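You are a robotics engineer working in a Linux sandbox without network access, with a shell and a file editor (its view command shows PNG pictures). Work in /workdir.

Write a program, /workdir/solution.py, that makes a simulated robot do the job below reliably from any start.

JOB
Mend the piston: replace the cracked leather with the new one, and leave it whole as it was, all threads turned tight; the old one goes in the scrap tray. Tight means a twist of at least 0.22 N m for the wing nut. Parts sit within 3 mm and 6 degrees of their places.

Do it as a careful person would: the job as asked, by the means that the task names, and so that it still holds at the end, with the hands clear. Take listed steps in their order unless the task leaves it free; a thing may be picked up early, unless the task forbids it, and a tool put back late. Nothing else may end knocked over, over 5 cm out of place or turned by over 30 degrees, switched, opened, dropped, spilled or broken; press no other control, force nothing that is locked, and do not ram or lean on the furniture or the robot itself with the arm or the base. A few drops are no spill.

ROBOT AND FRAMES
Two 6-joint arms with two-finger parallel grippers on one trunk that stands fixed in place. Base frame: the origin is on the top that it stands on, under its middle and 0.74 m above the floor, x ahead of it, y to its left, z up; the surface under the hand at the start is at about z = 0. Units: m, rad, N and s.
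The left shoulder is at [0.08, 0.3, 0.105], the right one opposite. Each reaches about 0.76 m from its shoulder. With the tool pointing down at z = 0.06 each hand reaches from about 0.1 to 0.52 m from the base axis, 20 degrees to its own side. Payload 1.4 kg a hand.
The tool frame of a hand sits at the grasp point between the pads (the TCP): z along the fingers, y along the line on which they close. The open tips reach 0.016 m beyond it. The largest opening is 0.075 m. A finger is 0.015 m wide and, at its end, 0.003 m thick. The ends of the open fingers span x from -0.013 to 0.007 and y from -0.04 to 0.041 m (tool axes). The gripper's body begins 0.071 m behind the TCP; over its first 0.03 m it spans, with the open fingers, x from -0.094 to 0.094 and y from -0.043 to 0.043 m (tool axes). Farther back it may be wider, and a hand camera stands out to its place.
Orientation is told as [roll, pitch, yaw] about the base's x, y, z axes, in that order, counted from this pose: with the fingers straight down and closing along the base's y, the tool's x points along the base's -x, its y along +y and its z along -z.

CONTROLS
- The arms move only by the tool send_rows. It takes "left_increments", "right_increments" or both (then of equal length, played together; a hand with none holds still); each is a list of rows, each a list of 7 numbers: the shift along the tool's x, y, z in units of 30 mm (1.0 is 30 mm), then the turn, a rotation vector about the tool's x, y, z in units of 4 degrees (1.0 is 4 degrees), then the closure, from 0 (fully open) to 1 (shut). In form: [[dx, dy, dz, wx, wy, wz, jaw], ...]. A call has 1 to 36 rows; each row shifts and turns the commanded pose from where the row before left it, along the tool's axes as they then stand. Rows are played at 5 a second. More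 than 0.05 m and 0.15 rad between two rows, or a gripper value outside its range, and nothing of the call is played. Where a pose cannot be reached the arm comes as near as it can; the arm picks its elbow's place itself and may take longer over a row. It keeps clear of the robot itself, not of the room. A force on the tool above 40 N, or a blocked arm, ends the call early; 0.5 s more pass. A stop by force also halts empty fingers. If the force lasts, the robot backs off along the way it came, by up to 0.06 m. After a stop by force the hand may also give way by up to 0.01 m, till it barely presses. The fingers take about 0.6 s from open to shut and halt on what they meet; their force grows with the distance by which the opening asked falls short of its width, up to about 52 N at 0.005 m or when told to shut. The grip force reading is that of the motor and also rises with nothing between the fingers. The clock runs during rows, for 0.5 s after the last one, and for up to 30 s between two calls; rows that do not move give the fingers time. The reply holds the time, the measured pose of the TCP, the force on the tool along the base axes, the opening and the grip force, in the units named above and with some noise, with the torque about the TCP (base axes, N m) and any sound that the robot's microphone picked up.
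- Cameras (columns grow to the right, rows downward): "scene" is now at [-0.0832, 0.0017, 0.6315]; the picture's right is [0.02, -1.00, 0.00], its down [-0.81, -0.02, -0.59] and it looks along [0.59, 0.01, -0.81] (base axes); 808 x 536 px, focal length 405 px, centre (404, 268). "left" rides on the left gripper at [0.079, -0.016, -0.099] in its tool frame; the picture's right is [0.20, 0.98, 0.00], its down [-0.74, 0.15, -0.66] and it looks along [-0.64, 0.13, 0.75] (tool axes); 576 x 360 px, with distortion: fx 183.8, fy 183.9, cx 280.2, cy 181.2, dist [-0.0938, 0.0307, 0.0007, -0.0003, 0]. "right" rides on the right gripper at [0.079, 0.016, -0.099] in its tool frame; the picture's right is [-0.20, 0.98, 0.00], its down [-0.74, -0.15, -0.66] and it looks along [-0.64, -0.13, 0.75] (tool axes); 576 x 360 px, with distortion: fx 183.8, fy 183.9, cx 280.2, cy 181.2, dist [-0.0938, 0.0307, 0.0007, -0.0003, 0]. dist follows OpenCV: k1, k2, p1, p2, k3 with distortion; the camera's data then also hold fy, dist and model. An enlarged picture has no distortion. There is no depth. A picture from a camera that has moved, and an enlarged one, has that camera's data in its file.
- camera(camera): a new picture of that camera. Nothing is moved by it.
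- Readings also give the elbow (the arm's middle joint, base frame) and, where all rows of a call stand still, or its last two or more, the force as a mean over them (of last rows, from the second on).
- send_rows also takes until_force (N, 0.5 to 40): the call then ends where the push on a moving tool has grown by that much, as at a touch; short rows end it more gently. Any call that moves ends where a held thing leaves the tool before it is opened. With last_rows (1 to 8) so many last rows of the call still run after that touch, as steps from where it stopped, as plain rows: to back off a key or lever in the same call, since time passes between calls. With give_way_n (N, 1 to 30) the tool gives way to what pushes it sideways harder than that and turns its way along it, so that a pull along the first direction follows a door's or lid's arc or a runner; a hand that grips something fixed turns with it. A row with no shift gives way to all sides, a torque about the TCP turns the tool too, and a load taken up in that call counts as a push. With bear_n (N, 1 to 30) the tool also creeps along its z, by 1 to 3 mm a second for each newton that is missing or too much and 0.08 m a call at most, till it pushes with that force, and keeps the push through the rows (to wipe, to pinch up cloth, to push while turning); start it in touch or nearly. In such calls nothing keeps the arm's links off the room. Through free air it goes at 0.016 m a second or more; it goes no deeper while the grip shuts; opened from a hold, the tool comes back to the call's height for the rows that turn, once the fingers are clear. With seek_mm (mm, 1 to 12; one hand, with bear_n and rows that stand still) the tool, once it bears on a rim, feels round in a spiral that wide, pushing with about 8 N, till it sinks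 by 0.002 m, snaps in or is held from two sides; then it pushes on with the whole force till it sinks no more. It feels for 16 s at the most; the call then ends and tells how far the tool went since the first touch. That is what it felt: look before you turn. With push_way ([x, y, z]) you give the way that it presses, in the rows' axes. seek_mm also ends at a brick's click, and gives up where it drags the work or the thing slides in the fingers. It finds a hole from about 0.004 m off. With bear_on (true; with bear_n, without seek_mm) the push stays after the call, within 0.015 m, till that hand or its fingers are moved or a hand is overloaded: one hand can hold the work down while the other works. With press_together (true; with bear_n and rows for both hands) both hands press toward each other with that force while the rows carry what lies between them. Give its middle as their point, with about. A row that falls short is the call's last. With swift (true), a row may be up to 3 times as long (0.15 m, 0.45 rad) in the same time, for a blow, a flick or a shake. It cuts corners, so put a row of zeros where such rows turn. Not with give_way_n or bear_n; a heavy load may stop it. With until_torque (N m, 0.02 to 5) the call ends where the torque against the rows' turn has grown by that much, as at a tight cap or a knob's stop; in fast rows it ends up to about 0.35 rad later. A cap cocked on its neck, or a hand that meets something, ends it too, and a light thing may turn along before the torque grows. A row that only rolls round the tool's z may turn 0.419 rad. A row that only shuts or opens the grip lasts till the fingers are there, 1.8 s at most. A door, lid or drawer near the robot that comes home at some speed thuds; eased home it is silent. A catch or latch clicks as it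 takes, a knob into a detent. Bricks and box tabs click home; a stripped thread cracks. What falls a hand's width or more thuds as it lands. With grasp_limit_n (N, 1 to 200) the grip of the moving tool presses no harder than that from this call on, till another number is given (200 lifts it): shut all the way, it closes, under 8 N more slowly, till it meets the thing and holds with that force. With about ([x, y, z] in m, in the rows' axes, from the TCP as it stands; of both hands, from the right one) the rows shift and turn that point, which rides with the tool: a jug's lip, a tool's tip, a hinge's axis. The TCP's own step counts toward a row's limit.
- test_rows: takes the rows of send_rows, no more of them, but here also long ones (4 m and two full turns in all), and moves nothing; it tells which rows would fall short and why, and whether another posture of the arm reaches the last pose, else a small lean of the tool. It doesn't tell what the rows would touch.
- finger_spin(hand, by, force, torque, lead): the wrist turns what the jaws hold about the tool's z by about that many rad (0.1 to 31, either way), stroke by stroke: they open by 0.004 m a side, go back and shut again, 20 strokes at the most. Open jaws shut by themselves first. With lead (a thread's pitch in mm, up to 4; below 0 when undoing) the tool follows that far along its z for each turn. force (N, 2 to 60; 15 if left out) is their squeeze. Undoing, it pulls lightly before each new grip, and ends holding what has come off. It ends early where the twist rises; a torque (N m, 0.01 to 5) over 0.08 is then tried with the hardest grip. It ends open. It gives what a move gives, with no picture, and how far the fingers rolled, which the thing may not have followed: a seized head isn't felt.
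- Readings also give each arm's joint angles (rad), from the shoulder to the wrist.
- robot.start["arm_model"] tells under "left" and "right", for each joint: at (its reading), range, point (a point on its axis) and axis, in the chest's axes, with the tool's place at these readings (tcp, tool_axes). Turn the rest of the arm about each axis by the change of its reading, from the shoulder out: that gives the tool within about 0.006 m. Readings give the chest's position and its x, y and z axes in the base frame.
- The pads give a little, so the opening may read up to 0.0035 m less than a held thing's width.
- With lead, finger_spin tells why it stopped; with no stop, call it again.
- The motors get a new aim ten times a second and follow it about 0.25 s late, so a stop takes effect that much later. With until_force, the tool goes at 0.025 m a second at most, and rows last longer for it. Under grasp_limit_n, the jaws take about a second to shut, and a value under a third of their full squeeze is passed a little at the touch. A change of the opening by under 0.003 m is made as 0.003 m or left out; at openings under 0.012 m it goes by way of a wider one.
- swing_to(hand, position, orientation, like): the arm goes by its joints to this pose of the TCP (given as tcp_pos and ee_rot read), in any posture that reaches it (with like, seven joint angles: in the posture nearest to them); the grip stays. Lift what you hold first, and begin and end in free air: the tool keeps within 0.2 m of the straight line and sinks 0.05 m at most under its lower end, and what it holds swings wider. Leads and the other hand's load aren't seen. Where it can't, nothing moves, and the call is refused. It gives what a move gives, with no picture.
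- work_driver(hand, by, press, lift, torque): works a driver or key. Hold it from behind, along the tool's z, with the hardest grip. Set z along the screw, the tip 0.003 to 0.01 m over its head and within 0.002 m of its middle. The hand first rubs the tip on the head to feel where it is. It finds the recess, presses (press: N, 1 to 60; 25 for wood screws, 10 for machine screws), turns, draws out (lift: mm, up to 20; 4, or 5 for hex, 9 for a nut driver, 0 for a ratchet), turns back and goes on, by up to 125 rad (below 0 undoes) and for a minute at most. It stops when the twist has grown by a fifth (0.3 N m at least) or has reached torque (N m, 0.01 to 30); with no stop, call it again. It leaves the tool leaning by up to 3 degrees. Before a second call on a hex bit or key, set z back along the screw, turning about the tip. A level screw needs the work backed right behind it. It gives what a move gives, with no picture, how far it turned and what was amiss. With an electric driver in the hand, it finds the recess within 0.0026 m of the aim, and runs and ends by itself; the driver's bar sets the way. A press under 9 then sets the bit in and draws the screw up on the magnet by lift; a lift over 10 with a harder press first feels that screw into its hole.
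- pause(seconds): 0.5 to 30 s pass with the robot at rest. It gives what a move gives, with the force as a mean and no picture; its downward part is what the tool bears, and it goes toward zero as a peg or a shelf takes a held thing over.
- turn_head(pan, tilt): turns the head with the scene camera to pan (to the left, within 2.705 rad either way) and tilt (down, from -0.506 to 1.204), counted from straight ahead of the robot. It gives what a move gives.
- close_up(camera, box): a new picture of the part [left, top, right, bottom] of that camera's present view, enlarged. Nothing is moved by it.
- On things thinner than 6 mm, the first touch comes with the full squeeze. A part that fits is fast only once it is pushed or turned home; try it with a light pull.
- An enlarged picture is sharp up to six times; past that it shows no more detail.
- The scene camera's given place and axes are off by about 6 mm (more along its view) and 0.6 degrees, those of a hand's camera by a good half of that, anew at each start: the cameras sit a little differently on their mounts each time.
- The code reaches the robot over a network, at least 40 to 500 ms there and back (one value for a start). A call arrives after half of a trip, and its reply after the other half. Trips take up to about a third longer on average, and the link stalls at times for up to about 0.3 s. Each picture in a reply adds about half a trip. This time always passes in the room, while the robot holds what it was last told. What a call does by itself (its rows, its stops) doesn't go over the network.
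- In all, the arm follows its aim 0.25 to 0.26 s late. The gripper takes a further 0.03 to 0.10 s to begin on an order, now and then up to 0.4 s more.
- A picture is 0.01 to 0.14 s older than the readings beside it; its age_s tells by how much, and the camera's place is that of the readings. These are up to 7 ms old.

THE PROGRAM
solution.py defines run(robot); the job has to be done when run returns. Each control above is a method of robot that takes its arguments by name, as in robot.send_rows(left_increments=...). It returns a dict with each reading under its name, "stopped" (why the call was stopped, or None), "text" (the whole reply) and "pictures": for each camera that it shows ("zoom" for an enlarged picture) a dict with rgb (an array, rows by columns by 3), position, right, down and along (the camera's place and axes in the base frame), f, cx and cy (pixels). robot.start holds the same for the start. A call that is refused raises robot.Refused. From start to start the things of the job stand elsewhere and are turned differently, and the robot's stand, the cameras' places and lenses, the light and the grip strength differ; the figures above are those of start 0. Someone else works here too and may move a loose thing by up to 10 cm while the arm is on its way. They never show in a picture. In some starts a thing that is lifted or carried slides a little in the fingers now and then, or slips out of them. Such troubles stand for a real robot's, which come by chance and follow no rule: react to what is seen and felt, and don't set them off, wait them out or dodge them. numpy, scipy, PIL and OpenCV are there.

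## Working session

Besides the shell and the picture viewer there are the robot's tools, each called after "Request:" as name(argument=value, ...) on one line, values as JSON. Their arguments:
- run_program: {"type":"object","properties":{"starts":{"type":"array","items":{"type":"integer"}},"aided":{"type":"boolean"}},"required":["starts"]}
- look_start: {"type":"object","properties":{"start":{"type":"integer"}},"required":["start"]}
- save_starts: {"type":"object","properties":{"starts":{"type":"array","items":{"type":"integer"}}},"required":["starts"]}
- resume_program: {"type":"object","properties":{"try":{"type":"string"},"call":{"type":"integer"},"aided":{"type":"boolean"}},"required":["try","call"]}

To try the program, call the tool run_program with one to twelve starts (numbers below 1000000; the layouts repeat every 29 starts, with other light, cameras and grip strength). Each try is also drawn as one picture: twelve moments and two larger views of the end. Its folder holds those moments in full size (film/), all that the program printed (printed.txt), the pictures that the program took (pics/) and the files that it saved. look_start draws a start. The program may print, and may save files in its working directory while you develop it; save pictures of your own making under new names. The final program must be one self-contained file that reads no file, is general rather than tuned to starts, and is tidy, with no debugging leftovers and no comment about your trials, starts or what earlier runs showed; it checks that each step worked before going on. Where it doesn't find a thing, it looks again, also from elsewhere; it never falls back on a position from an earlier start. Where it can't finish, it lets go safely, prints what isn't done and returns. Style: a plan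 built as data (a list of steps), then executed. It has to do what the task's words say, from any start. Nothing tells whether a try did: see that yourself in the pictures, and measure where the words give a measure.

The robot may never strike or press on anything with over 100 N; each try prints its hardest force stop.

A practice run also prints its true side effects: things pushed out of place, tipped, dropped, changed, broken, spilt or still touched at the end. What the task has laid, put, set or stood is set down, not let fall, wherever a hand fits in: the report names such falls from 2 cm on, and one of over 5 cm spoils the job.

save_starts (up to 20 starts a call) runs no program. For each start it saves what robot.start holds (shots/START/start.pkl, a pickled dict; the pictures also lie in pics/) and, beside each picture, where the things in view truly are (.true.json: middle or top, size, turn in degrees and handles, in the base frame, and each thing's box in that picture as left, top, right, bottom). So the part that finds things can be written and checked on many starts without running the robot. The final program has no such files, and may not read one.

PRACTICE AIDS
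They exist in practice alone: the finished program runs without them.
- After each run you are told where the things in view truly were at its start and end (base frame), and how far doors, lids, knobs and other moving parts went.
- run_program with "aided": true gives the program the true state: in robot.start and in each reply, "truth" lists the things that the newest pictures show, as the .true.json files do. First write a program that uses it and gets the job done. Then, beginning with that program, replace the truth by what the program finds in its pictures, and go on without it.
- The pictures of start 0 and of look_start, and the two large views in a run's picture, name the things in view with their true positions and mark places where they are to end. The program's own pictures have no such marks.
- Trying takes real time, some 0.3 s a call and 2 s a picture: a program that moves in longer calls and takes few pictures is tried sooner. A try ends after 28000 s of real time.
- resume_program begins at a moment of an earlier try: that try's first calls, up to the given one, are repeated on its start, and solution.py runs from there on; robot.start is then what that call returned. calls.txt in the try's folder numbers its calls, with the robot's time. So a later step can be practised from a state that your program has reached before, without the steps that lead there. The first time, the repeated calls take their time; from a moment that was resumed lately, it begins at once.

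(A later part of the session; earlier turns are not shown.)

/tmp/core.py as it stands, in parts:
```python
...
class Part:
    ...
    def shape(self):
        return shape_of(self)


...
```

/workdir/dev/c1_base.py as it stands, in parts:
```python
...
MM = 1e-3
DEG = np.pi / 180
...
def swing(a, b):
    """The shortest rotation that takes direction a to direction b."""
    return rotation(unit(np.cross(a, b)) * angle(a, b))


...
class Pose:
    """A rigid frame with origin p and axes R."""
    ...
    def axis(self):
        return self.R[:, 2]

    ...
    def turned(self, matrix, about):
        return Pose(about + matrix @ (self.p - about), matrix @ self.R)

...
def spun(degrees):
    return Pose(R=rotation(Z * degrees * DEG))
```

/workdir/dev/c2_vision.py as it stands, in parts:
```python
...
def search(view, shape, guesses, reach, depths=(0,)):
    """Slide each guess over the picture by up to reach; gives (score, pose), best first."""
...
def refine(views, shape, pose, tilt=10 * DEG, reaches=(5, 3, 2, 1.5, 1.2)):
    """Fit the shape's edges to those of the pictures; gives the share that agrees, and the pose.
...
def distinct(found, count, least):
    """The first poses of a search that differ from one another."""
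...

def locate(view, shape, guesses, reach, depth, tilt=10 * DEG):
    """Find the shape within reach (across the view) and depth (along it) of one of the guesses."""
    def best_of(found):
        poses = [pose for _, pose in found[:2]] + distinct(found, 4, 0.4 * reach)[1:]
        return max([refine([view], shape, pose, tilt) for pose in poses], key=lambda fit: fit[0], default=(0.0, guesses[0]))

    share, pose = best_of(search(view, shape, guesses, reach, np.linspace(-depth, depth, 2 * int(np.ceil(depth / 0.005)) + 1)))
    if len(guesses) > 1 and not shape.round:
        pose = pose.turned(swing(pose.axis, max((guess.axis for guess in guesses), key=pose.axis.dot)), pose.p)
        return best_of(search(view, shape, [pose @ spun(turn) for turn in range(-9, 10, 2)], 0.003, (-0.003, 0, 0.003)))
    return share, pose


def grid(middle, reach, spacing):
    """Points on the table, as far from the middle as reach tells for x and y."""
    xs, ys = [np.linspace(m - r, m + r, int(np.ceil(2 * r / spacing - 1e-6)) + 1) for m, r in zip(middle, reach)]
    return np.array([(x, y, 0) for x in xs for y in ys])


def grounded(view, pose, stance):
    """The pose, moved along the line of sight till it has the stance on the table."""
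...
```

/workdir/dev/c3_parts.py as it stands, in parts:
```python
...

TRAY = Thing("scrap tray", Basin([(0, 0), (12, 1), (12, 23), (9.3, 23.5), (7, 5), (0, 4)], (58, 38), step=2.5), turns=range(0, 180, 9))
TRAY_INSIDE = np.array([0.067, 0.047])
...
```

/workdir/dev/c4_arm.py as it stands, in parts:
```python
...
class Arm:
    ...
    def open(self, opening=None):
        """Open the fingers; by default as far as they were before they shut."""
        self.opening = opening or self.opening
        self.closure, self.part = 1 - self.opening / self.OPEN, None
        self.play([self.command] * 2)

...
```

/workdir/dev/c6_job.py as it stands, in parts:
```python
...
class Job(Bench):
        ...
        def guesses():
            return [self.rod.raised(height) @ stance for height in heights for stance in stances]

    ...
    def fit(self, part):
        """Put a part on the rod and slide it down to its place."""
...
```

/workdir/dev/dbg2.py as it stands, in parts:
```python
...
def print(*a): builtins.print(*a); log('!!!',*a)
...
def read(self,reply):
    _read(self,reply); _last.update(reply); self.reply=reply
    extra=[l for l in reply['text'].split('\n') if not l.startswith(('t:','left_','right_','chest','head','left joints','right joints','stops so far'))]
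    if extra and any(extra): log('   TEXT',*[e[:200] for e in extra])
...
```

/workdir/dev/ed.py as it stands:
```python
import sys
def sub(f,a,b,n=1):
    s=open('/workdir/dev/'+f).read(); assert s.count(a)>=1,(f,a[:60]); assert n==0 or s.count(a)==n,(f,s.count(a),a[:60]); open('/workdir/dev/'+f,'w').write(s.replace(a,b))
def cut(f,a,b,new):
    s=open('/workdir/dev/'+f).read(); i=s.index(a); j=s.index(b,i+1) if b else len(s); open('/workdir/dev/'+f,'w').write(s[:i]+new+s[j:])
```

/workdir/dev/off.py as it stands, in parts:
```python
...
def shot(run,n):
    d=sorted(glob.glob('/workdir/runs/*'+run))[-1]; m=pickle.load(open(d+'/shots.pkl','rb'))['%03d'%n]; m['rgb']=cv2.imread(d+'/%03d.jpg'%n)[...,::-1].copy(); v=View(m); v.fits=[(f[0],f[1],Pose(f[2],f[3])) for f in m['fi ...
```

```bash
cd /workdir/dev; python3 - <<'E'
from ed import *
sub('c3_parts.py','[(0, 0), (12, 1), (12, 23), (9.3, 23.5), (7, 5), (0, 4)]','[(0, 0), (11.3, 1), (12, 23), (9.2, 23.7), (8, 4.5), (0, 4)]')
E
cat > /tmp/t.py <<'E'
exec(open('/workdir/dev/off.py').read())
import time
rng=np.random.default_rng(0)
for r,ns,c in (('025_start31',(76,77,99,100,103,106),(375,-92,7)),('025_start38',(73,74,86,87),(368,-88,8)),('025_start34',(76,77,79),(251,-315,1)),('025_start36',(67,68),(297,-35,8))):
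  for n in ns:
    v=shot(r,n); g=v.fits[0][2]; R=swing(g.axis,Z)@g.R; o=[]; t0=time.time()
    for k in range(4):
        g=Pose(np.array(c)*MM+rng.uniform(-1,1,3)*[.022,.022,.01],R@spun(rng.uniform(-6,6)).R)
        q,p=locate(v,TRAY.shape,[g@spun(t) for t in (-8,0,8)],.035,.035); o.append('%.2f %s'%(q,((p.p*1e3-c).round()).astype(int)))
    print(r,n,*o,'%.1fs'%((time.time()-t0)/4))
E
python3 /tmp/t.py
```

```text
025_start31 76 0.62 [ 2 -2 -2] 0.45 [ 21   2 -15] 0.51 [-2  1  2] 0.62 [ 2 -2 -2] 1.3s
025_start31 77 0.46 [-7  7  5] 0.56 [-2  2  1] 0.57 [-1  2  0] 0.34 [15 -5 -7] 1.6s
025_start31 99 0.60 [ 4  2 -4] 0.58 [-1  2  1] 0.63 [ 2  1 -1] 0.64 [ 2  1 -2] 1.0s
025_start31 100 0.49 [-1  2  0] 0.36 [ 3 -6 -9] 0.41 [-1  1  1] 0.49 [-1  2  0] 1.8s
025_start31 103 0.43 [ 4 -2  0] 0.45 [ 5 -2 -2] 0.47 [ 2 -2  1] 0.46 [ 2 -2  1] 1.5s
025_start31 106 0.62 [ -4 -12  -5] 0.62 [ -4 -12  -5] 0.61 [ -4 -12  -5] 0.62 [ -4 -12  -5] 1.4s
025_start38 73 0.44 [-7  1  6] 0.59 [ 2 -1 -2] 0.57 [ 1 -1  0] 0.63 [0 0 0] 1.1s
025_start38 74 0.42 [-8 -9  5] 0.47 [ 2 -3 -1] 0.56 [ 0 -3 -1] 0.60 [ 1 -3 -1] 1.7s
025_start38 86 0.56 [-1  0  0] 0.51 [0 0 0] 0.35 [ 4  1 -2] 0.56 [-1  0  0] 1.1s
025_start38 87 0.61 [ 1 -1  0] 0.46 [ 13  -1 -24] 0.33 [10  7 -7] 0.46 [ 22  -7 -11] 1.2s
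025_start34 76 0.65 [ 1  0 -2] 0.68 [-2  0  0] 0.69 [-2  0  0] 0.68 [-2  0  0] 1.0s
025_start34 77 0.56 [0 0 1] 0.57 [0 0 1] 0.56 [0 0 1] 0.52 [ 1 -1 -1] 1.6s
025_start34 79 0.51 [-6  3  6] 0.68 [ 5 -1 -1] 0.67 [ 5 -1 -1] 0.68 [ 5 -1 -1] 1.3s
025_start36 67 0.59 [ 0 -1  2] 0.53 [ 8 12 -8] 0.58 [ 0 -1  2] 0.59 [ 0 -1  2] 1.0s
025_start36 68 0.49 [-1 -3  0] 0.43 [ 0 -5 -2] 0.44 [ -1   6 -22] 0.40 [  7   7 -26] 1.4s
```

```bash
cd /workdir/dev; python3 - <<'E'
from ed import *
cut('c2_vision.py','def locate(','def grid(','''def locate(view, shape, guesses, reach, depth, tilt=10 * DEG):
    """Find the shape within reach (across the view) and depth (along it) of one of the guesses."""
    def depths(span):
        return np.linspace(-span, span, 2 * int(np.ceil(span / 0.005)) + 1)

    def best_of(found):
        poses = [pose for _, pose in found[:2]] + distinct(found, 4, 0.004)[1:]
        return max([refine([view], shape, pose, tilt) for pose in poses], key=lambda fit: fit[0], default=(0.0, guesses[0]))

    found = search(view, shape, guesses, reach, depths(depth))
    if reach > 0.015:
        found = search(view, shape, distinct(found, 5, reach / 3), reach / 2, depths(depth / 2))
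    share, pose = best_of(found)
    if len(guesses) > 1 and not shape.round:
        pose = pose.turned(swing(pose.axis, max((guess.axis for guess in guesses), key=pose.axis.dot)), pose.p)
        return best_of(search(view, shape, [pose @ spun(turn) for turn in range(-9, 10, 2)], 0.003, depths(0.003)))
    return share, pose


''')
E
python3 /tmp/t.py | cut -c1-120; sed -i 's/v=shot(r,n); g=v.fits\[0\]\[2\]/v=shot(r,n); F=v.fits; v=View(dict(rgb=cv2.resize(v.rgb,None,fx=.5,fy=.5,interpolation=cv2.INTER_AREA),position=v.camera.p,right=v.camera.R[:,0],down=v.camera.R[:,1],along=v.camera.R[:,2],f=v.f\/2,cx=(v.centre[0]+.5)\/2,cy=(v.centre[1]+.5)\/2)); g=F[0][2]/' /tmp/t.py; python3 /tmp/t.py
```

```text
025_start31 76 0.64 [ 2 -2 -2] 0.63 [ 2 -2 -2] 0.64 [ 2 -2 -2] 0.63 [ 2 -2 -2] 1.8s
025_start31 77 0.58 [-3  2  1] 0.56 [-1  2  0] 0.55 [-1  2  0] 0.59 [-3  2  1] 2.0s
025_start31 99 0.62 [ 2  1 -2] 0.63 [ 2  1 -2] 0.64 [ 2  1 -1] 0.62 [ 2  3 -2] 1.4s
025_start31 100 0.48 [-1  2  0] 0.50 [-1  2  0] 0.42 [-2  1  0] 0.49 [-1  2  0] 2.4s
025_start31 103 0.42 [ 4 -2  0] 0.46 [ 2 -2  1] 0.47 [ 2 -2  1] 0.45 [ 2 -2  1] 1.9s
025_start31 106 0.62 [ -4 -12  -5] 0.62 [ -4 -12  -5] 0.60 [ -4 -12  -5] 0.63 [ -4 -12  -5] 2.3s
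025_start38 73 0.62 [0 0 0] 0.61 [ 3 -1 -2] 0.62 [-1  0  1] 0.58 [0 0 0] 1.7s
025_start38 74 0.55 [-3 -4  0] 0.60 [ 1 -3 -1] 0.60 [ 1 -3 -1] 0.61 [ 1 -3 -1] 2.4s
025_start38 86 0.55 [-1  0  0] 0.56 [-1  0  0] 0.54 [ 1  1 -2] 0.56 [-1  0  0] 2.0s
025_start38 87 0.61 [ 1 -1  0] 0.62 [ 1 -1  0] 0.61 [ 1 -1  0] 0.61 [ 1 -1  0] 1.9s
025_start34 76 0.64 [ 1  0 -2] 0.68 [-2  0  0] 0.64 [ 1  0 -2] 0.69 [-2  0  0] 1.5s
025_start34 77 0.57 [0 0 1] 0.56 [0 0 1] 0.56 [ 10  -3 -11] 0.56 [0 0 1] 2.7s
025_start34 79 0.70 [ 5 -2 -1] 0.68 [ 2 -1  1] 0.67 [ 5 -1 -1] 0.68 [ 5 -1 -1] 2.6s
025_start36 67 0.59 [ 0 -1  2] 0.58 [ 0 -1  2] 0.59 [ 0 -1  2] 0.60 [ 0 -1  2] 1.2s
025_start36 68 0.48 [-1 -3  0] 0.50 [ 0 -3  1] 0.49 [-1 -3  1] 0.47 [-1 -3  0] 1.4s
025_start31 76 0.86 [ 2 -2 -2] 0.86 [ 2 -2 -2] 0.85 [ 2 -2 -2] 0.86 [ 2 -2 -2] 0.6s
025_start31 77 0.69 [-1 -1 -1] 0.69 [-1 -1 -1] 0.70 [-1 -1 -1] 0.69 [-1 -1 -1] 0.7s
025_start31 99 0.79 [ 0  1 -1] 0.79 [ 0  1 -1] 0.79 [ 0  1 -1] 0.79 [ 0  1 -1] 0.6s
025_start31 100 0.52 [-2  2  0] 0.52 [ 0  0 -1] 0.53 [ 0  0 -1] 0.52 [-2  2  0] 0.8s
025_start31 103 0.51 [ 4 -1 -1] 0.51 [ 2 -1 -1] 0.52 [ 2 -1  0] 0.55 [ 2 -1  1] 0.7s
025_start31 106 0.66 [ -5 -12  -4] 0.65 [ -5 -12  -4] 0.66 [ -5 -12  -4] 0.66 [ -5 -12  -4] 0.8s
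025_start38 73 0.74 [ 2  0 -1] 0.74 [ 2  0 -1] 0.73 [ 2  0 -1] 0.72 [ 0  0 -1] 0.7s
025_start38 74 0.67 [ 1 -3 -1] 0.68 [ 1 -3 -1] 0.69 [-1 -2 -1] 0.67 [ 1 -3 -1] 0.9s
025_start38 86 0.76 [ 1  0 -1] 0.79 [ 1  0 -1] 0.75 [ 1  0 -1] 0.76 [ 1  0 -1] 0.7s
025_start38 87 0.74 [-1 -1  0] 0.74 [ 0 -1  0] 0.75 [ 0 -1  0] 0.74 [ 0 -1  0] 0.8s
025_start34 76 0.67 [ 2 -3 -4] 0.70 [-1  0 -1] 0.68 [ 2 -2 -4] 0.73 [-1  0 -1] 0.6s
025_start34 77 0.64 [-1  0  1] 0.64 [0 0 1] 0.64 [-1  0  1] 0.64 [-1  0  1] 0.9s
025_start34 79 0.74 [ 2 -1  1] 0.73 [ 2 -1  1] 0.74 [ 2 -1  1] 0.74 [ 2 -1  1] 0.8s
025_start36 67 0.75 [1 1 1] 0.75 [1 1 1] 0.78 [ 2  2 -1] 0.73 [1 1 1] 0.6s
025_start36 68 0.66 [ 0 -2  1] 0.63 [-1 -3  0] 0.63 [-4 -4  2] 0.69 [ 0  0 -2] 0.7s
```

```bash
cd /workdir/dev && wc -l c*.py && cat c1_base.py c2_vision.py
```

```text
   92 c1_base.py
  276 c2_vision.py
   93 c3_parts.py
  195 c4_arm.py
  189 c5_bench.py
  523 c6_job.py
 1368 total
"""Mend the piston: strip its rod, swap the cracked leather for the new one, build it up again."""
from contextlib import suppress
from dataclasses import dataclass, replace
from functools import lru_cache

import cv2
import numpy as np
from scipy.spatial.distance import cdist
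from scipy.spatial.transform import Rotation

MM = 1e-3
DEG = np.pi / 180
X, Y, Z = np.eye(3)
TOOL_DOWN = np.diag([-1.0, 1.0, -1.0])


class Trouble(Exception):
    """A step did not work out."""


class Stopped(Trouble):
    """The robot ended a move early."""


# ---------------------------------------------------------------- geometry

def norm(v):
    return float(np.linalg.norm(v))


def unit(v):
    return v / np.maximum(np.linalg.norm(v, axis=-1, keepdims=True), 1e-12)


def rotation(vector):
    return Rotation.from_rotvec(vector).as_matrix()


def rotvec(matrix):
    return Rotation.from_matrix(matrix).as_rotvec()


def angle(a, b):
    return float(np.arctan2(norm(np.cross(a, b)), a @ b))


def swing(a, b):
    """The shortest rotation that takes direction a to direction b."""
    return rotation(unit(np.cross(a, b)) * angle(a, b))


def wrap(value, period=2 * np.pi):
    return (value + period / 2) % period - period / 2


class Pose:
    """A rigid frame with origin p and axes R."""

    def __init__(self, p=(0, 0, 0), R=np.eye(3)):
        self.p, self.R = np.array(p, float), np.array(R, float)

    def __matmul__(self, other):
        return Pose(self(other.p), self.R @ other.R)

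    def __call__(self, points):
        return np.asarray(points) @ self.R.T + self.p

    @property
    def axis(self):
        return self.R[:, 2]

    def inverse(self):
        return Pose(-self.R.T @ self.p, self.R.T)

    def shifted(self, by):
        return Pose(self.p + by, self.R)

    def raised(self, height):
        return self.shifted(self.axis * height)

    def turned(self, matrix, about):
        return Pose(about + matrix @ (self.p - about), matrix @ self.R)

    def toward(self, other, share):
        return Pose(self.p + (other.p - self.p) * share,
                    self.R @ rotation(rotvec(self.R.T @ other.R) * share))


def spun(degrees):
    return Pose(R=rotation(Z * degrees * DEG))


# ---------------------------------------------------------------- seeing

class Shape:
    """Edge model, in mm: turned profiles (radius, height), a pair of flat wings, free lines."""
    CELL = 0.1
    WING = 2.0

    def __init__(self, profiles=(), wing=None, lines=(), step=1.2):
        self.profiles = [np.array(p, float) for p in profiles]
        self.round = wing is None and not lines
        self.step = step
        self.solid = self._raster(self.profiles)
        self.wing = None if wing is None else self._raster([np.array(wing, float)])
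        lines = list(lines)
        if wing is not None:
            lines += [[(side * r, face * self.WING, z) for r, z in wing] for side in (-1, 1) for face in (-1, 1)]
        edges = [self._line(a, b) for line in lines for a, b in zip(line, line[1:])]
        edges += [self._circle(r, z) for p in self.profiles for r, z in p if r > 0]
        self.fixed = np.vstack(edges)

    def _raster(self, polygons):
        cells = np.zeros((1800, 320), np.uint8)
        for polygon in polygons:
            cv2.fillPoly(cells, [np.round((polygon + [0, 1]) / self.CELL).astype(np.int32)], 1)
        return cv2.erode(cells, np.ones((5, 5), np.uint8)) > 0

    def _line(self, a, b):
        a, b = np.array(a, float), np.array(b, float)
        n = max(2, int(norm(b - a) / self.step))
        return np.c_[a + np.outer((np.arange(n) + 0.5) / n, b - a), np.tile(unit(b - a), (n, 1))]

    def _circle(self, r, z):
        t = np.linspace(0, 2 * np.pi, max(30, int(2 * np.pi * r / self.step)), endpoint=False)
        return np.c_[r * np.cos(t), r * np.sin(t), z + 0 * t, -np.sin(t), np.cos(t), 0 * t]

    def _outlines(self, eye):
        distance, bearing = np.hypot(*eye[:2]), np.arctan2(eye[1], eye[0])
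        for profile in self.profiles:
            for (r0, z0), (r1, z1) in zip(profile, profile[1:]):
                if z1 - z0 > 1.5:
                    cosine = (r0 + (r1 - r0) / (z1 - z0) * (eye[2] - z0)) / max(distance, 1e-6)
                    if abs(cosine) < 1:
                        for t in (bearing + np.arccos(cosine), bearing - np.arccos(cosine)):
                            yield self._line((r0 * np.cos(t), r0 * np.sin(t), z0), (r1 * np.cos(t), r1 * np.sin(t), z1))

    def _radius(self, x, y):
        return np.hypot(x, y)

    def _inside(self, cells, r, z):
        return cells[np.clip(((z + 1) / self.CELL).astype(int), 0, cells.shape[0] - 1),
                     np.clip((r / self.CELL).astype(int), 0, cells.shape[1] - 1)]

    def hides(self, points, eye):
        """Which of the points (m, own frame) lie behind this shape, as seen from eye."""
        reach = np.r_[np.arange(0.5, 8, 0.5), np.arange(8, 90, 1.5)]
        x, y, z = np.moveaxis(points[:, None] / MM + unit(eye - points)[:, None] * reach[:, None], 2, 0)
        hit = self._inside(self.solid, self._radius(x, y), z)
        if self.wing is not None:
            hit |= (abs(y) < self.WING - 0.2) & self._inside(self.wing, abs(x), z)
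        return hit.any(1)

    def edges(self, eye):
        """Points (m) and directions of the edges that show from eye."""
        edges = np.vstack([self.fixed, *self._outlines(eye / MM)])
        edges = edges[~self.hides(edges[:, :3] * MM, eye)]
        return edges[:, :3] * MM, edges[:, 3:]


class Basin(Shape):
    """A profile that runs round a rectangle instead of an axis; core is half its length and width."""

    def __init__(self, profile, core, step):
        self.core = np.array(core)
        super().__init__([profile], step=step)
        self.round = False

    def _circle(self, r, z):
        corners = [(*(self.core * signs + r * np.array([np.cos(t), np.sin(t)])), z)
                   for k, signs in enumerate([(1, 1), (-1, 1), (-1, -1), (1, -1)]) for t in np.linspace(k, k + 1, 4) * np.pi / 2]
        return np.vstack([self._line(a, b) for a, b in zip(corners, corners[1:] + corners[:1])])

    def _outlines(self, eye):
        return []

    def _radius(self, x, y):
        return np.hypot(np.maximum(abs(x) - self.core[0], 0), np.maximum(abs(y) - self.core[1], 0))


class View:
    """A picture with its camera; the camera's z looks along, x is right and y is down."""

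    def __init__(self, picture, shift=0.0):
        axes = np.array([picture["right"], picture["down"], picture["along"]], float).T
        self.camera = Pose(np.array(picture["position"]) + shift, Rotation.from_matrix(axes).as_matrix())
        self.f, self.centre = picture["f"], np.array([picture["cx"], picture["cy"]]) - 0.5
        self.dist = picture.get("dist", (0, 0))
        self.rgb = np.asarray(picture["rgb"])
        self.size = np.array(self.rgb.shape[1::-1])
        self.image = cv2.GaussianBlur(self.rgb.astype(np.float32), (0, 0), 0.8)
        self.covers = []
        self._directions = None

    def project(self, points):
        v = self.camera.inverse()(points)
        flat = v[..., :2] / np.maximum(v[..., 2:], 1e-3)
        r2 = np.minimum((flat ** 2).sum(-1, keepdims=True), 6)
        return self.centre + self.f * flat * (1 + self.dist[0] * r2 + self.dist[1] * r2 ** 2)

    def shows(self, pixels, margin=4):
        return ((pixels > margin) & (pixels < self.size - 1 - margin)).all(-1)

    def sample(self, pixels):
        pixels = pixels.astype(np.float32)
        return cv2.remap(self.image, pixels[..., 0], pixels[..., 1], cv2.INTER_LINEAR, borderMode=cv2.BORDER_REPLICATE)

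    def directions(self):
        """Per pixel, the direction of the edge there as a doubled angle, weighted by its clearness."""
        if self._directions is None:
            image = cv2.GaussianBlur(np.sqrt(self.image + 4), (0, 0), 0.7)
            gx, gy = cv2.Sobel(image, cv2.CV_32F, 1, 0) / 8, cv2.Sobel(image, cv2.CV_32F, 0, 1) / 8
            xx, yy, xy = (gx * gx).sum(2), (gy * gy).sum(2), (gx * gy).sum(2)
            total = xx + yy + 0.12 ** 2
            self._directions = cv2.GaussianBlur(np.dstack([(xx - yy) / total, 2 * xy / total]), (0, 0), 1.5)
        return self._directions

    def outline(self, shape, pose):
        """The shape's edges that show here: their points in space, pixels and pixel normals."""
        points, tangents = shape.edges(pose.inverse()(self.camera.p))
        points, tangents = pose(points), tangents @ pose.R.T
        pixels = self.project(points)
        keep = self.shows(pixels)
        for cover, at in self.covers:
            keep &= ~cover.hides(at.inverse()(points), at.inverse()(self.camera.p))
        points, pixels = points[keep], pixels[keep]
        along = unit(self.project(points + tangents[keep] * 1e-4) - pixels)
        return points, pixels, np.c_[-along[:, 1], along[:, 0]]

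    def match(self, pixels, normals, reach):
        """How far along each normal the nearest edge of the picture lies, and how clear it is."""
        steps = np.arange(-np.ceil(2 * reach) - 1, np.ceil(2 * reach) + 1.1, 0.5)
        line = pixels[:, None] + normals[:, None] * steps[:, None]
        across = np.c_[normals[:, 1], -normals[:, 0]][:, None]
        colours = sum(self.sample(line + across * k) for k in (-2, 0, 2)) / 3
        slope = np.linalg.norm(colours[:, 2:] - colours[:, :-2], axis=2)
        a, b, c = slope[:, :-2], slope[:, 1:-1], slope[:, 2:]
        strength = np.where((b >= c) & (b > a), b, 0) / (2 * np.sqrt(colours[:, 2:-2].mean(2) + 4))
        best = (strength / (strength + 0.3) * np.exp(-0.5 * (steps[2:-2] / reach) ** 2)).argmax(1)
        pick = np.arange(len(best)), best
        fine = np.clip(0.5 * (a - c)[pick] / np.minimum((a - 2 * b + c)[pick], -1e-6), -0.5, 0.5)
        return steps[2:-2][best] + 0.5 * fine, np.clip((strength[pick] - 0.08) / 0.2, 0, 1)


def search(view, shape, guesses, reach, depths=(0,)):
    """Slide each guess over the picture by up to reach; gives (score, pose), best first."""
    field, found = view.directions(), []
    for guess in guesses:
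        points, _, normals = view.outline(shape, guess)
        if len(points) < max(20, len(shape.fixed) / 10):
            continue
        sight = points.mean(0) - view.camera.p
        doubled = np.c_[normals[:, 0] ** 2 - normals[:, 1] ** 2, 2 * normals[:, 0] * normals[:, 1]]
        for depth in depths:
            back = unit(sight) * depth
            scale = (sight + back) @ view.camera.axis / view.f
            span = int(min(reach / scale, 300)) + 1
            pixels = np.round(view.project(points + back)).astype(int)
            low, high = pixels.min(0), pixels.max(0) + 1
            template = np.zeros((*(high - low)[::-1], 2), np.float32)
            np.add.at(template, tuple((pixels - low).T[::-1]), doubled)
            move = np.array([[1, 0, span - low[0]], [0, 1, span - low[1]]], np.float32)
            window = cv2.warpAffine(field, move, tuple(int(v) for v in high - low + 2 * span), flags=cv2.INTER_NEAREST)
            _, score, _, where = cv2.minMaxLoc(cv2.matchTemplate(window, template, cv2.TM_CCORR))
            slide = view.camera.R[:, :2] @ (np.array(where) - span) * scale
            found.append((score / len(points), guess.shifted(back + slide)))
    return sorted(found, key=lambda entry: -entry[0])


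def refine(views, shape, pose, tilt=10 * DEG, reaches=(5, 3, 2, 1.5, 1.2)):
    """Fit the shape's edges to those of the pictures; gives the share that agrees, and the pose.

    tilt tells how far the axis is expected to differ from that of the given pose."""
    first, share = pose, 0.0
    for reach in reaches:
        outlines = [(view, *view.outline(shape, pose)) for view in views]
        outlines = [entry for entry in outlines if len(entry[1])]
        if sum(len(entry[1]) for entry in outlines) < 20:
            return 0.0, pose
        middle = np.vstack([entry[1] for entry in outlines]).mean(0)
        rows = []
        for view, points, pixels, normals in outlines:
            shift = np.stack([((view.project(points + e * 1e-5) - pixels) * normals).sum(1) for e in np.eye(3)], 1) / 1e-5
            rows.append(np.c_[shift, np.cross(points - middle, shift) @ pose.R, np.c_[view.match(pixels, normals, reach)]])
        rows = np.vstack(rows)
        jacobian, miss, clear = rows[:, :6], rows[:, 6], rows[:, 7]
        stiff = np.array([1e4, 1e4, 1e4, 10 / tilt ** 2, 10 / tilt ** 2, 1e12 if shape.round else 100])
        pull = stiff * np.r_[0, 0, 0, rotvec(pose.R.T @ first.R)[:2], 0]
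        change = np.zeros(6)
        for _ in range(5):
            weighted = jacobian.T * clear / (1 + ((miss - jacobian @ change) / (reach / 2)) ** 2)
            change = np.linalg.solve(weighted @ jacobian + np.diag(stiff), weighted @ miss + pull)
        pose = pose.turned(rotation(pose.R @ change[3:]), middle).shifted(change[:3])
        share = float((clear * (abs(miss - jacobian @ change) < 1)).mean())
    return share, pose


def distinct(found, count, least):
    """The first poses of a search that differ from one another."""
    kept = []
    for _, pose in found:
        if len(kept) < count and all(norm(pose.p - other.p) + 0.03 * norm(pose.R - other.R) > least for other in kept):
            kept.append(pose)
    return kept


def locate(view, shape, guesses, reach, depth, tilt=10 * DEG):
    """Find the shape within reach (across the view) and depth (along it) of one of the guesses."""
    def depths(span):
        return np.linspace(-span, span, 2 * int(np.ceil(span / 0.005)) + 1)

    def best_of(found):
        poses = [pose for _, pose in found[:2]] + distinct(found, 4, 0.004)[1:]
        return max([refine([view], shape, pose, tilt) for pose in poses], key=lambda fit: fit[0], default=(0.0, guesses[0]))

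    found = search(view, shape, guesses, reach, depths(depth))
    if reach > 0.015:
        found = search(view, shape, distinct(found, 5, reach / 3), reach / 2, depths(depth / 2))
    share, pose = best_of(found)
    if len(guesses) > 1 and not shape.round:
        pose = pose.turned(swing(pose.axis, max((guess.axis for guess in guesses), key=pose.axis.dot)), pose.p)
        return best_of(search(view, shape, [pose @ spun(turn) for turn in range(-9, 10, 2)], 0.003, depths(0.003)))
    return share, pose


def grid(middle, reach, spacing):
    """Points on the table, as far from the middle as reach tells for x and y."""
    xs, ys = [np.linspace(m - r, m + r, int(np.ceil(2 * r / spacing - 1e-6)) + 1) for m, r in zip(middle, reach)]
    return np.array([(x, y, 0) for x in xs for y in ys])


def grounded(view, pose, stance):
    """The pose, moved along the line of sight till it has the stance on the table."""
    eye = view.camera.p
    return Pose(eye + (pose.p - eye) * (eye[2] - stance.p[2]) / (eye[2] - pose.p[2]), stance.R)


def scan(view, shape, stances, middle, reach, spacing):
    """Where the shape may stand on the table around a point; gives poses, the likeliest first."""
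    places = grid(middle, reach, spacing)
    places = places[view.shows(view.project(places))]
    rough = [(score, grounded(view, pose, stance)) for stance in stances
             for score, pose in search(view, shape, [stance.shifted(place) for place in places], 0.6 * spacing)]
    kept = distinct(sorted(rough, key=lambda entry: -entry[0]), 12, 0.012)
    fits = [refine([view], shape, pose, 2 * DEG) for _, pose in search(view, shape, kept, 0.008)[:6]]
    return [pose for share, pose in sorted(fits, key=lambda fit: -fit[0]) if share > 0.4]


class Camera:
    """One of the robot's cameras; shift tells how far it sits from where it is said to be."""

    def __init__(self, robot, name):
        self.robot, self.name = robot, name
        self.whole = View(robot.start["pictures"][name])
        self.shift = np.zeros(3)

    def zoom(self, points, margin):
        """An enlarged picture that holds these points, with a margin (m) around them."""
        whole = self.whole
        pad = margin * whole.f / np.linalg.norm(points - whole.camera.p, axis=1).min()
        pixels = whole.project(points)
        low, high = np.clip([pixels.min(0) - pad, pixels.max(0) + pad], 0, whole.size)
        half = whole.size / 2 * np.clip(((high - low) / whole.size).max(), 1 / 6, 0.9)
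        middle = np.clip((low + high) / 2, half, whole.size - half)
        box = [int(round(v)) for v in (*(middle - half), *(middle + half))]
        return View(self.robot.close_up(camera=self.name, box=box)["pictures"]["zoom"], self.shift)
```

```bash
cd /workdir/dev && cat c3_parts.py c4_arm.py
```

```text
# ---------------------------------------------------------------- the things

@dataclass(frozen=True)
class Grip:
    """How a part is held. Heights count from its foot, sideways offsets from its axis."""
    width: float                # the opening while it is held
    tips: float                 # height of the fingertips
    opening: float              # before and after
    force: float = 40
    shut: float = 0.0           # the opening that is asked for
    aside: float = 0.0
    tilt: float = 20 * DEG


def balls(points, radius):
    return np.c_[points, np.full(len(points), radius)]


def column(foot, radius, height):
    return balls(np.linspace(foot, foot + Z * height, int(height / radius) + 2), radius)


class Thing:
    """Something to look for and keep clear of; turns lists the ways it may stand, about the vertical."""

    def __init__(self, name, shape, turns=(0,), bulk=np.zeros((0, 4))):
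        self.name, self.shape = name, shape
        self.points = shape.fixed[::max(1, len(shape.fixed) // 120), :3] * MM
        self.height = shape.fixed[:, 2].max() * MM
        self.bulk = np.vstack([balls(self.points, 0.001), bulk])
        self.stances = [spun(turn) for turn in turns]

    def bulk_at(self, pose):
        return np.c_[pose(self.bulk[:, :3]), self.bulk[:, 3]]

    def lift(self, pose):
        """How far the thing at this pose floats over the table."""
        return float(pose(self.points)[:, 2].min() - self.points[:, 2].min())


class Part(Thing):
    """A turned part: its sections as (radius, height) in mm, and the height of its foot on the rod."""

    def __init__(self, name, profiles, seat, grip, weight=0.0, wing=None):
        step = min(1.2, np.vstack(profiles)[:, 0].max() / 16)
        super().__init__(name, Shape(profiles, wing, step=step), range(0, 180, 12) if wing else (0,))
        self.profiles, self.seat, self.grip, self.weight = profiles, seat, grip, weight

    def flipped(self, pose):
        """The frame at the part's other end."""
        return pose @ Pose(Z * self.height, rotation(X * np.pi))


CUP = np.array([(5.5, 0), (25.3, 0), (27.5, 2.3), (28.5, 15), (25.5, 15), (24, 3.3), (5.5, 3.3)])
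SPOOL = np.array([(5.5, 1), (6.5, 0), (21, 0), (22.5, 2), (22.5, 6), (15, 11), (15, 20.5), (24, 23), (24, 30), (5.5, 30)])
OLD = Part("cracked leather", [CUP], 0.066, Grip(0.053, 0.005, 0.075, shut=0.053, tilt=25 * DEG))
NEW = Part("new leather", [CUP], 0.066, Grip(0.0036, 0.007, 0.024, aside=0.0265, tilt=35 * DEG))
SEAT = Part("valve seat", [SPOOL], 0.069, Grip(0.047, 0.019, 0.072, force=50), weight=3.0)
PAIR = Part("valve seat in the cracked leather", [CUP, SPOOL + [0, 3]], 0.066, replace(SEAT.grip, tips=0.022), weight=3.1)
DISC = Part("valve disc", [[(5.5, 0), (22, 0), (22, 9), (5.5, 9)]], 0.099, Grip(0.041, 0.003, 0.068, force=30))
WEIGHT = Part("valve weight", [[(5.5, 0), (18.5, 0), (20.5, 2), (20.5, 8), (14, 14), (14, 21), (13, 22), (5.5, 22)]],
              0.108, Grip(0.027, 0.014, 0.055), weight=1.3)
COLLAR = Part("collar", [[(5.5, 0), (9.8, 0), (10.5, 0.7), (10.5, 11.3), (9.8, 12), (5.5, 12)]], 0.130, Grip(0.020, 0.003, 0.048))
NUT = Part("wing nut", [[(5.25, 0), (12, 0), (9.5, 13), (5.25, 13)]], 0.142, Grip(0.023, 0.002, 0.052),
           wing=[(11.3, 4), (24, 11.5), (25, 22), (18.5, 24), (9.5, 13)])
OLD.stances.append(OLD.flipped(Pose()))

ROD = [(0, 57.5), (24, 57.5), (24, 66), (5, 66), (5, 135), (5, 148.5), (4, 149), (4, 152), (0, 152)]
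ROD_TOP = 0.152
PITCH = 0.0015
VISE = np.vstack([column(Z * 0.02, 0.04, 0), column(Z * 0.06, 0.006, 0.09),
                  balls([(0.062 * np.cos(t), 0.062 * np.sin(t), 0) for t in np.arange(0, 6.3, 0.2)], 0.008)])


@lru_cache(None)
def piston_with(*parts):
    """The rod with these parts on it; only what is round is looked for."""
    profiles = [np.array(profile) + [0, part.seat / MM] for part in parts for profile in part.profiles]
    return Thing("piston", Shape([ROD] + profiles), bulk=np.vstack([VISE] + [column(Z * 0.157, 0.025, 0)] * (NUT in parts)))


TRAY = Thing("scrap tray", Basin([(0, 0), (11.3, 1), (12, 23), (9.2, 23.7), (8, 4.5), (0, 4)], (58, 38), step=2.5), turns=range(0, 180, 9))
TRAY_INSIDE = np.array([0.067, 0.047])
TRAY_FLOOR = 0.004
LEAFLET = Thing("leaflet", Shape(lines=[[(0, -210, 2), (0, 210, 2), (152, 210, 265), (152, -210, 265), (0, -210, 2)]], step=8),
                turns=range(-32, 33, 4),
                bulk=balls([(0.008 + 0.152 * up, y, 0.265 * up) for up in np.linspace(0, 1, 16) for y in np.linspace(-0.2, 0.2, 21)], 0.012))
FINGERS = Thing("fingers", Shape(lines=[[(6.1, s * 45.4, -13), (7.4, s * 39.1, 12.3), (7.4, s * 37.5, 12.3), (-4.2, s * 37.7, 13.7),
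                                         (-16, s * 37.5, -0.4)] for s in (-1, 1)], step=0.4))
TIP = np.array([0.0015, 0, 0.013])      # between the fingertips, in the tool's frame
SURE = 0.45                             # the share of a thing's edges that has to agree with the picture


# ---------------------------------------------------------------- moving

def hand_axes(heading, tilt=0.0, up=Z):
    """Tool axes with the fingers down, leaning toward the heading, and the camera behind them."""
    return swing(Z, up) @ rotation(Z * heading) @ rotation(-Y * tilt) @ TOOL_DOWN


def gripping(pose, grip, heading):
    """The tool's pose for this grip on a part at this pose; its upper end counts as its top."""
    R = hand_axes(heading, grip.tilt, pose.axis)
    return Pose(pose([0, 0, grip.tips]) - R @ (TIP + Y * grip.aside), R)


class Arm:
    """One arm with its gripper and hand camera. All poses are in the frame of its own readings."""
    JOINTS = [0, 1, 3, 4, 5, 6]
    FRICTION = np.array([5, 11, 11, 9, 8, 6]) * 1e-3    # how far each joint trails its command, rad
    STIFFNESS = np.array([80, 80, 80, 10, 10, 10])      # N m per rad
    OPEN = 0.075
    FINGER = np.array([(1, 2, 9, 6), (-3, 7, -8, 11), (-6, 16, -30, 19), (-8, 28, -58, 29)]) * MM
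    BODY = np.array([(0, -50, -90, 40), (0, 0, -90, 40), (0, 50, -90, 40), (0, 0, -130, 40), (0, 0, -170, 40), (50, 0, -110, 20)]) * MM

    def __init__(self, robot, side):
        self.robot, self.side = robot, side
        start = robot.start
        model, chest = start["arm_model"][side], np.array(start["chest position"])
        self.rest, self.range = np.array(model["at"])[self.JOINTS], np.array(model["range"])[self.JOINTS]
        self.pivots, self.axes = np.array(model["point"])[self.JOINTS] + chest, unit(np.array(model["axis"])[self.JOINTS])
        self.rest_pose = Pose(model["tcp"] + chest, Rotation.from_matrix(np.array(model["tool_axes"]).T).as_matrix())
        self.base = self.pivots[0] * [1, 1, 0]
        self.outward = np.sign(self.base[1])
        self.part = self.held = None    # what it holds, and that part's pose in the tool's frame
        self.read(start)
        self.command, self.adrift, self.aside = self.pose, False, False
        self.closure, self.opening = 0.0, self.OPEN
        self.camera = Camera(robot, side)
        self.mount = self.pose.inverse() @ self.camera.whole.camera
        self.mount_error = np.zeros(3)

    def read(self, reply):
        side = self.side
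        self.pose = Pose(reply[f"{side}_tcp_pos"], Rotation.from_euler("xyz", reply[f"{side}_ee_rot"]).as_matrix() @ TOOL_DOWN)
        self.joints = self.solve(self.pose, np.array(reply[f"{side}_joint angles"])[self.JOINTS])
        self.torque = np.array(reply[f"{side}_wrist_torque"])
        self.gap = reply[f"{side}_finger_gap"]

    def zoom(self, points, margin):
        self.camera.whole.camera = self.pose @ self.mount.shifted(self.mount_error)
        self.camera.shift = self.pose.R @ self.mount_error
        return self.camera.zoom(points, margin)

    def bearing(self, point):
        return float(np.arctan2(*(point - self.base)[1::-1]))

    def forward(self, joints):
        """The tool's pose at these joint angles, its Jacobian, and the joints' places."""
        frame, pivots, axes = Pose(), [], []
        turns = Rotation.from_rotvec(self.axes * (joints - self.rest)[:, None]).as_matrix()
        for pivot, axis, turn in zip(self.pivots, self.axes, turns):
            pivots.append(frame(pivot))
            axes.append(frame.R @ axis)
            frame = frame @ Pose(pivot - turn @ pivot, turn)
        pose = frame @ self.rest_pose
        return pose, np.c_[np.cross(axes, pose.p - np.array(pivots)), axes].T, pivots

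    def solve(self, pose, joints=None):
        """The joint angles for a pose, near the given ones; NaN where there are none."""
        if joints is None:
            joints = self.rest + np.eye(6)[0] * self.axes[0, 2] * self.bearing(pose([0, 0, -0.1]))
        for _ in range(25):
            now, jacobian, _ = self.forward(joints)
            error = np.r_[pose.p - now.p, rotvec(pose.R @ now.R.T)]
            if norm(error) < 1e-5:
                return joints
            step = np.linalg.solve(jacobian.T @ jacobian + 1e-6 * np.eye(6), jacobian.T @ error)
            joints = joints + step / max(1, abs(step).max() / 0.4)
        return joints * np.nan

    def sag(self, joints):
        """The lead that the joints need to bear what the hand holds."""
        if not self.part:
            return np.zeros(6)
        pose, jacobian, _ = self.forward(joints)
        return jacobian.T @ np.r_[Z, np.cross(pose.R @ TIP, Z)] * self.part.weight / self.STIFFNESS

    def slack(self, joints):
        """How far the joint that is nearest to its end stays from it."""
        if np.isnan(joints).any():
            return -1.0
        joints = joints + self.sag(joints)
        return float(np.minimum(joints - self.range[:, 0], self.range[:, 1] - joints).min())

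    def within_reach(self, pose):
        """The pose, leant outward about the fingertips as far as the wrist needs it."""
        axis = unit(np.cross(pose.p - self.base, Z))
        for lean in np.r_[0:10, 10:50:4] * DEG:
            leant = pose.turned(rotation(axis * lean), pose(TIP / 2))
            if self.slack(self.solve(leant)) > 0.03:
                return leant
        raise Trouble("a pose is out of reach")

    def placing(self, frame, heading):
        """The tool's pose that stands the held part on the frame, with that end up which faces the hand."""
        held = self.held if self.held.axis[2] < 0 else self.part.flipped(self.held)
        R = hand_axes(heading, 0, frame.axis)
        R = swing(R @ held.axis, frame.axis) @ R
        return Pose(frame.p - R @ held.p, R)

    def bulk(self, joints, gap):
        """Balls that cover the hand, what it holds and the forearm."""
        pose, _, pivots = self.forward(joints)
        finger = self.FINGER + [0, gap / 2, 0, 0]
        hand = np.vstack([finger, finger * [1, -1, 1, 1], self.BODY, [*self.mount.p, 0.024]]
                         + ([self.part.bulk_at(self.held)[::3]] if self.part else []))
        return np.vstack([np.c_[pose(hand[:, :3]), hand[:, 3]], balls([*np.linspace(pivots[2], pivots[3], 6), pivots[4]], 0.04)])

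    def room(self, joints, gap, obstacles, floor=0.0):
        """How far the arm stays from the obstacles and from the table."""
        own = self.bulk(joints, gap)
        return float((np.minimum((cdist(own[:, :3], obstacles[:, :3]) - obstacles[:, 3]).min(1), own[:, 2] - floor) - own[:, 3]).min())

    def play(self, commands, **options):
        """Play commanded poses as rows."""
        poses = [self.command]
        for command in commands:
            start = poses[-1]
            n = int(max(norm(command.p - start.p) / 0.048, norm(rotvec(start.R.T @ command.R)) / 0.148)) + 1
            poses += [start.toward(command, k / n) for k in range(1, n + 1)]
        for first in range(0, len(poses) - 1, 36):
            batch = poses[first:first + 37]
            steps = [a.inverse() @ b for a, b in zip(batch, batch[1:])]
            rows = [[float(v) for v in (*step.p / 0.03, *rotvec(step.R) / (4 * DEG), self.closure)] for step in steps]
            reply = self.robot.send_rows(**{f"{self.side}_increments": rows}, **options)
            self.read(reply)
            self.command = batch[-1]
            if reply["stopped"] or "out of reach" in reply["text"]:
                self.command, self.adrift = self.pose, True
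                raise Stopped(reply["stopped"] or "the arm fell short")

    def resync(self):
        """After a stop, give the command a known pose again. The hand has to be in free air."""
        if self.adrift:
            pose, like = self.pose, np.zeros(7)
            like[self.JOINTS] = self.joints
            self.read(self.robot.swing_to(hand=self.side, position=pose.p.tolist(), like=like.tolist(),
                                          orientation=Rotation.from_matrix(pose.R @ TOOL_DOWN).as_euler("xyz").tolist()))
            self.command, self.adrift = pose, False

    def follow(self, path):
        """Go through the joint angles, leading each joint by its friction and its load."""
        leads = [self.sag(joints) + self.FRICTION * np.clip((joints - before) / 1e-3, -1, 1)
                 for before, joints in zip([self.joints] + path, path)]
        commands = [self.forward(np.clip(joints + lead, self.range[:, 0] + 0.002, self.range[:, 1] - 0.002))[0]
                    for joints, lead in zip(path, leads)]
        self.play(commands + commands[-1:])

    def line(self, goals, joints, step=0.02):
        """Joint angles along straight lines through the goals."""
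        path, start = [], self.forward(joints)[0]
        for goal in goals:
            n = int(max(norm(goal.p - start.p) / step, norm(rotvec(start.R.T @ goal.R)) / 0.14)) + 1
            for k in range(1, n + 1):
                joints = self.solve(start.toward(goal, k / n), joints)
                if self.slack(joints) < -0.1:
                    raise Trouble("a pose is out of reach")
                path.append(joints)
            start = goal
        return path

    def move(self, *goals, step=0.005):
        self.follow(self.line(goals, self.joints, step))

    def route(self, goal, height):
        """Joint angles that rise to the height, swing over and sink to the goal."""
        first, last = [self.within_reach(pose.shifted(Z * (height - pose.p[2]))) if pose.p[2] < height else pose
                       for pose in (self.pose, goal)]
        rise, over = self.line([first], self.joints), self.solve(last)
        if self.slack(over) < 0:
            raise Trouble("a pose is out of reach")
        n = int(max(norm(last.p - first.p) / 0.02, abs(over - rise[-1]).max() / 0.1)) + 1
        return rise + list(np.linspace(rise[-1], over, n + 1)[1:]) + self.line([goal], over)

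    def open(self, opening=None):
        """Open the fingers; by default as far as they were before they shut."""
        self.opening = opening or self.opening
        self.closure, self.part = 1 - self.opening / self.OPEN, None
        self.play([self.command] * 2)

    def shut(self, grip):
        self.closure = 1 - grip.shut / self.OPEN
        self.play([self.command] * 2, grasp_limit_n=grip.force)
        if abs(self.gap - grip.width) > min(0.004, 0.6 * grip.width):
            raise Trouble("the fingers did not close on the part")
```

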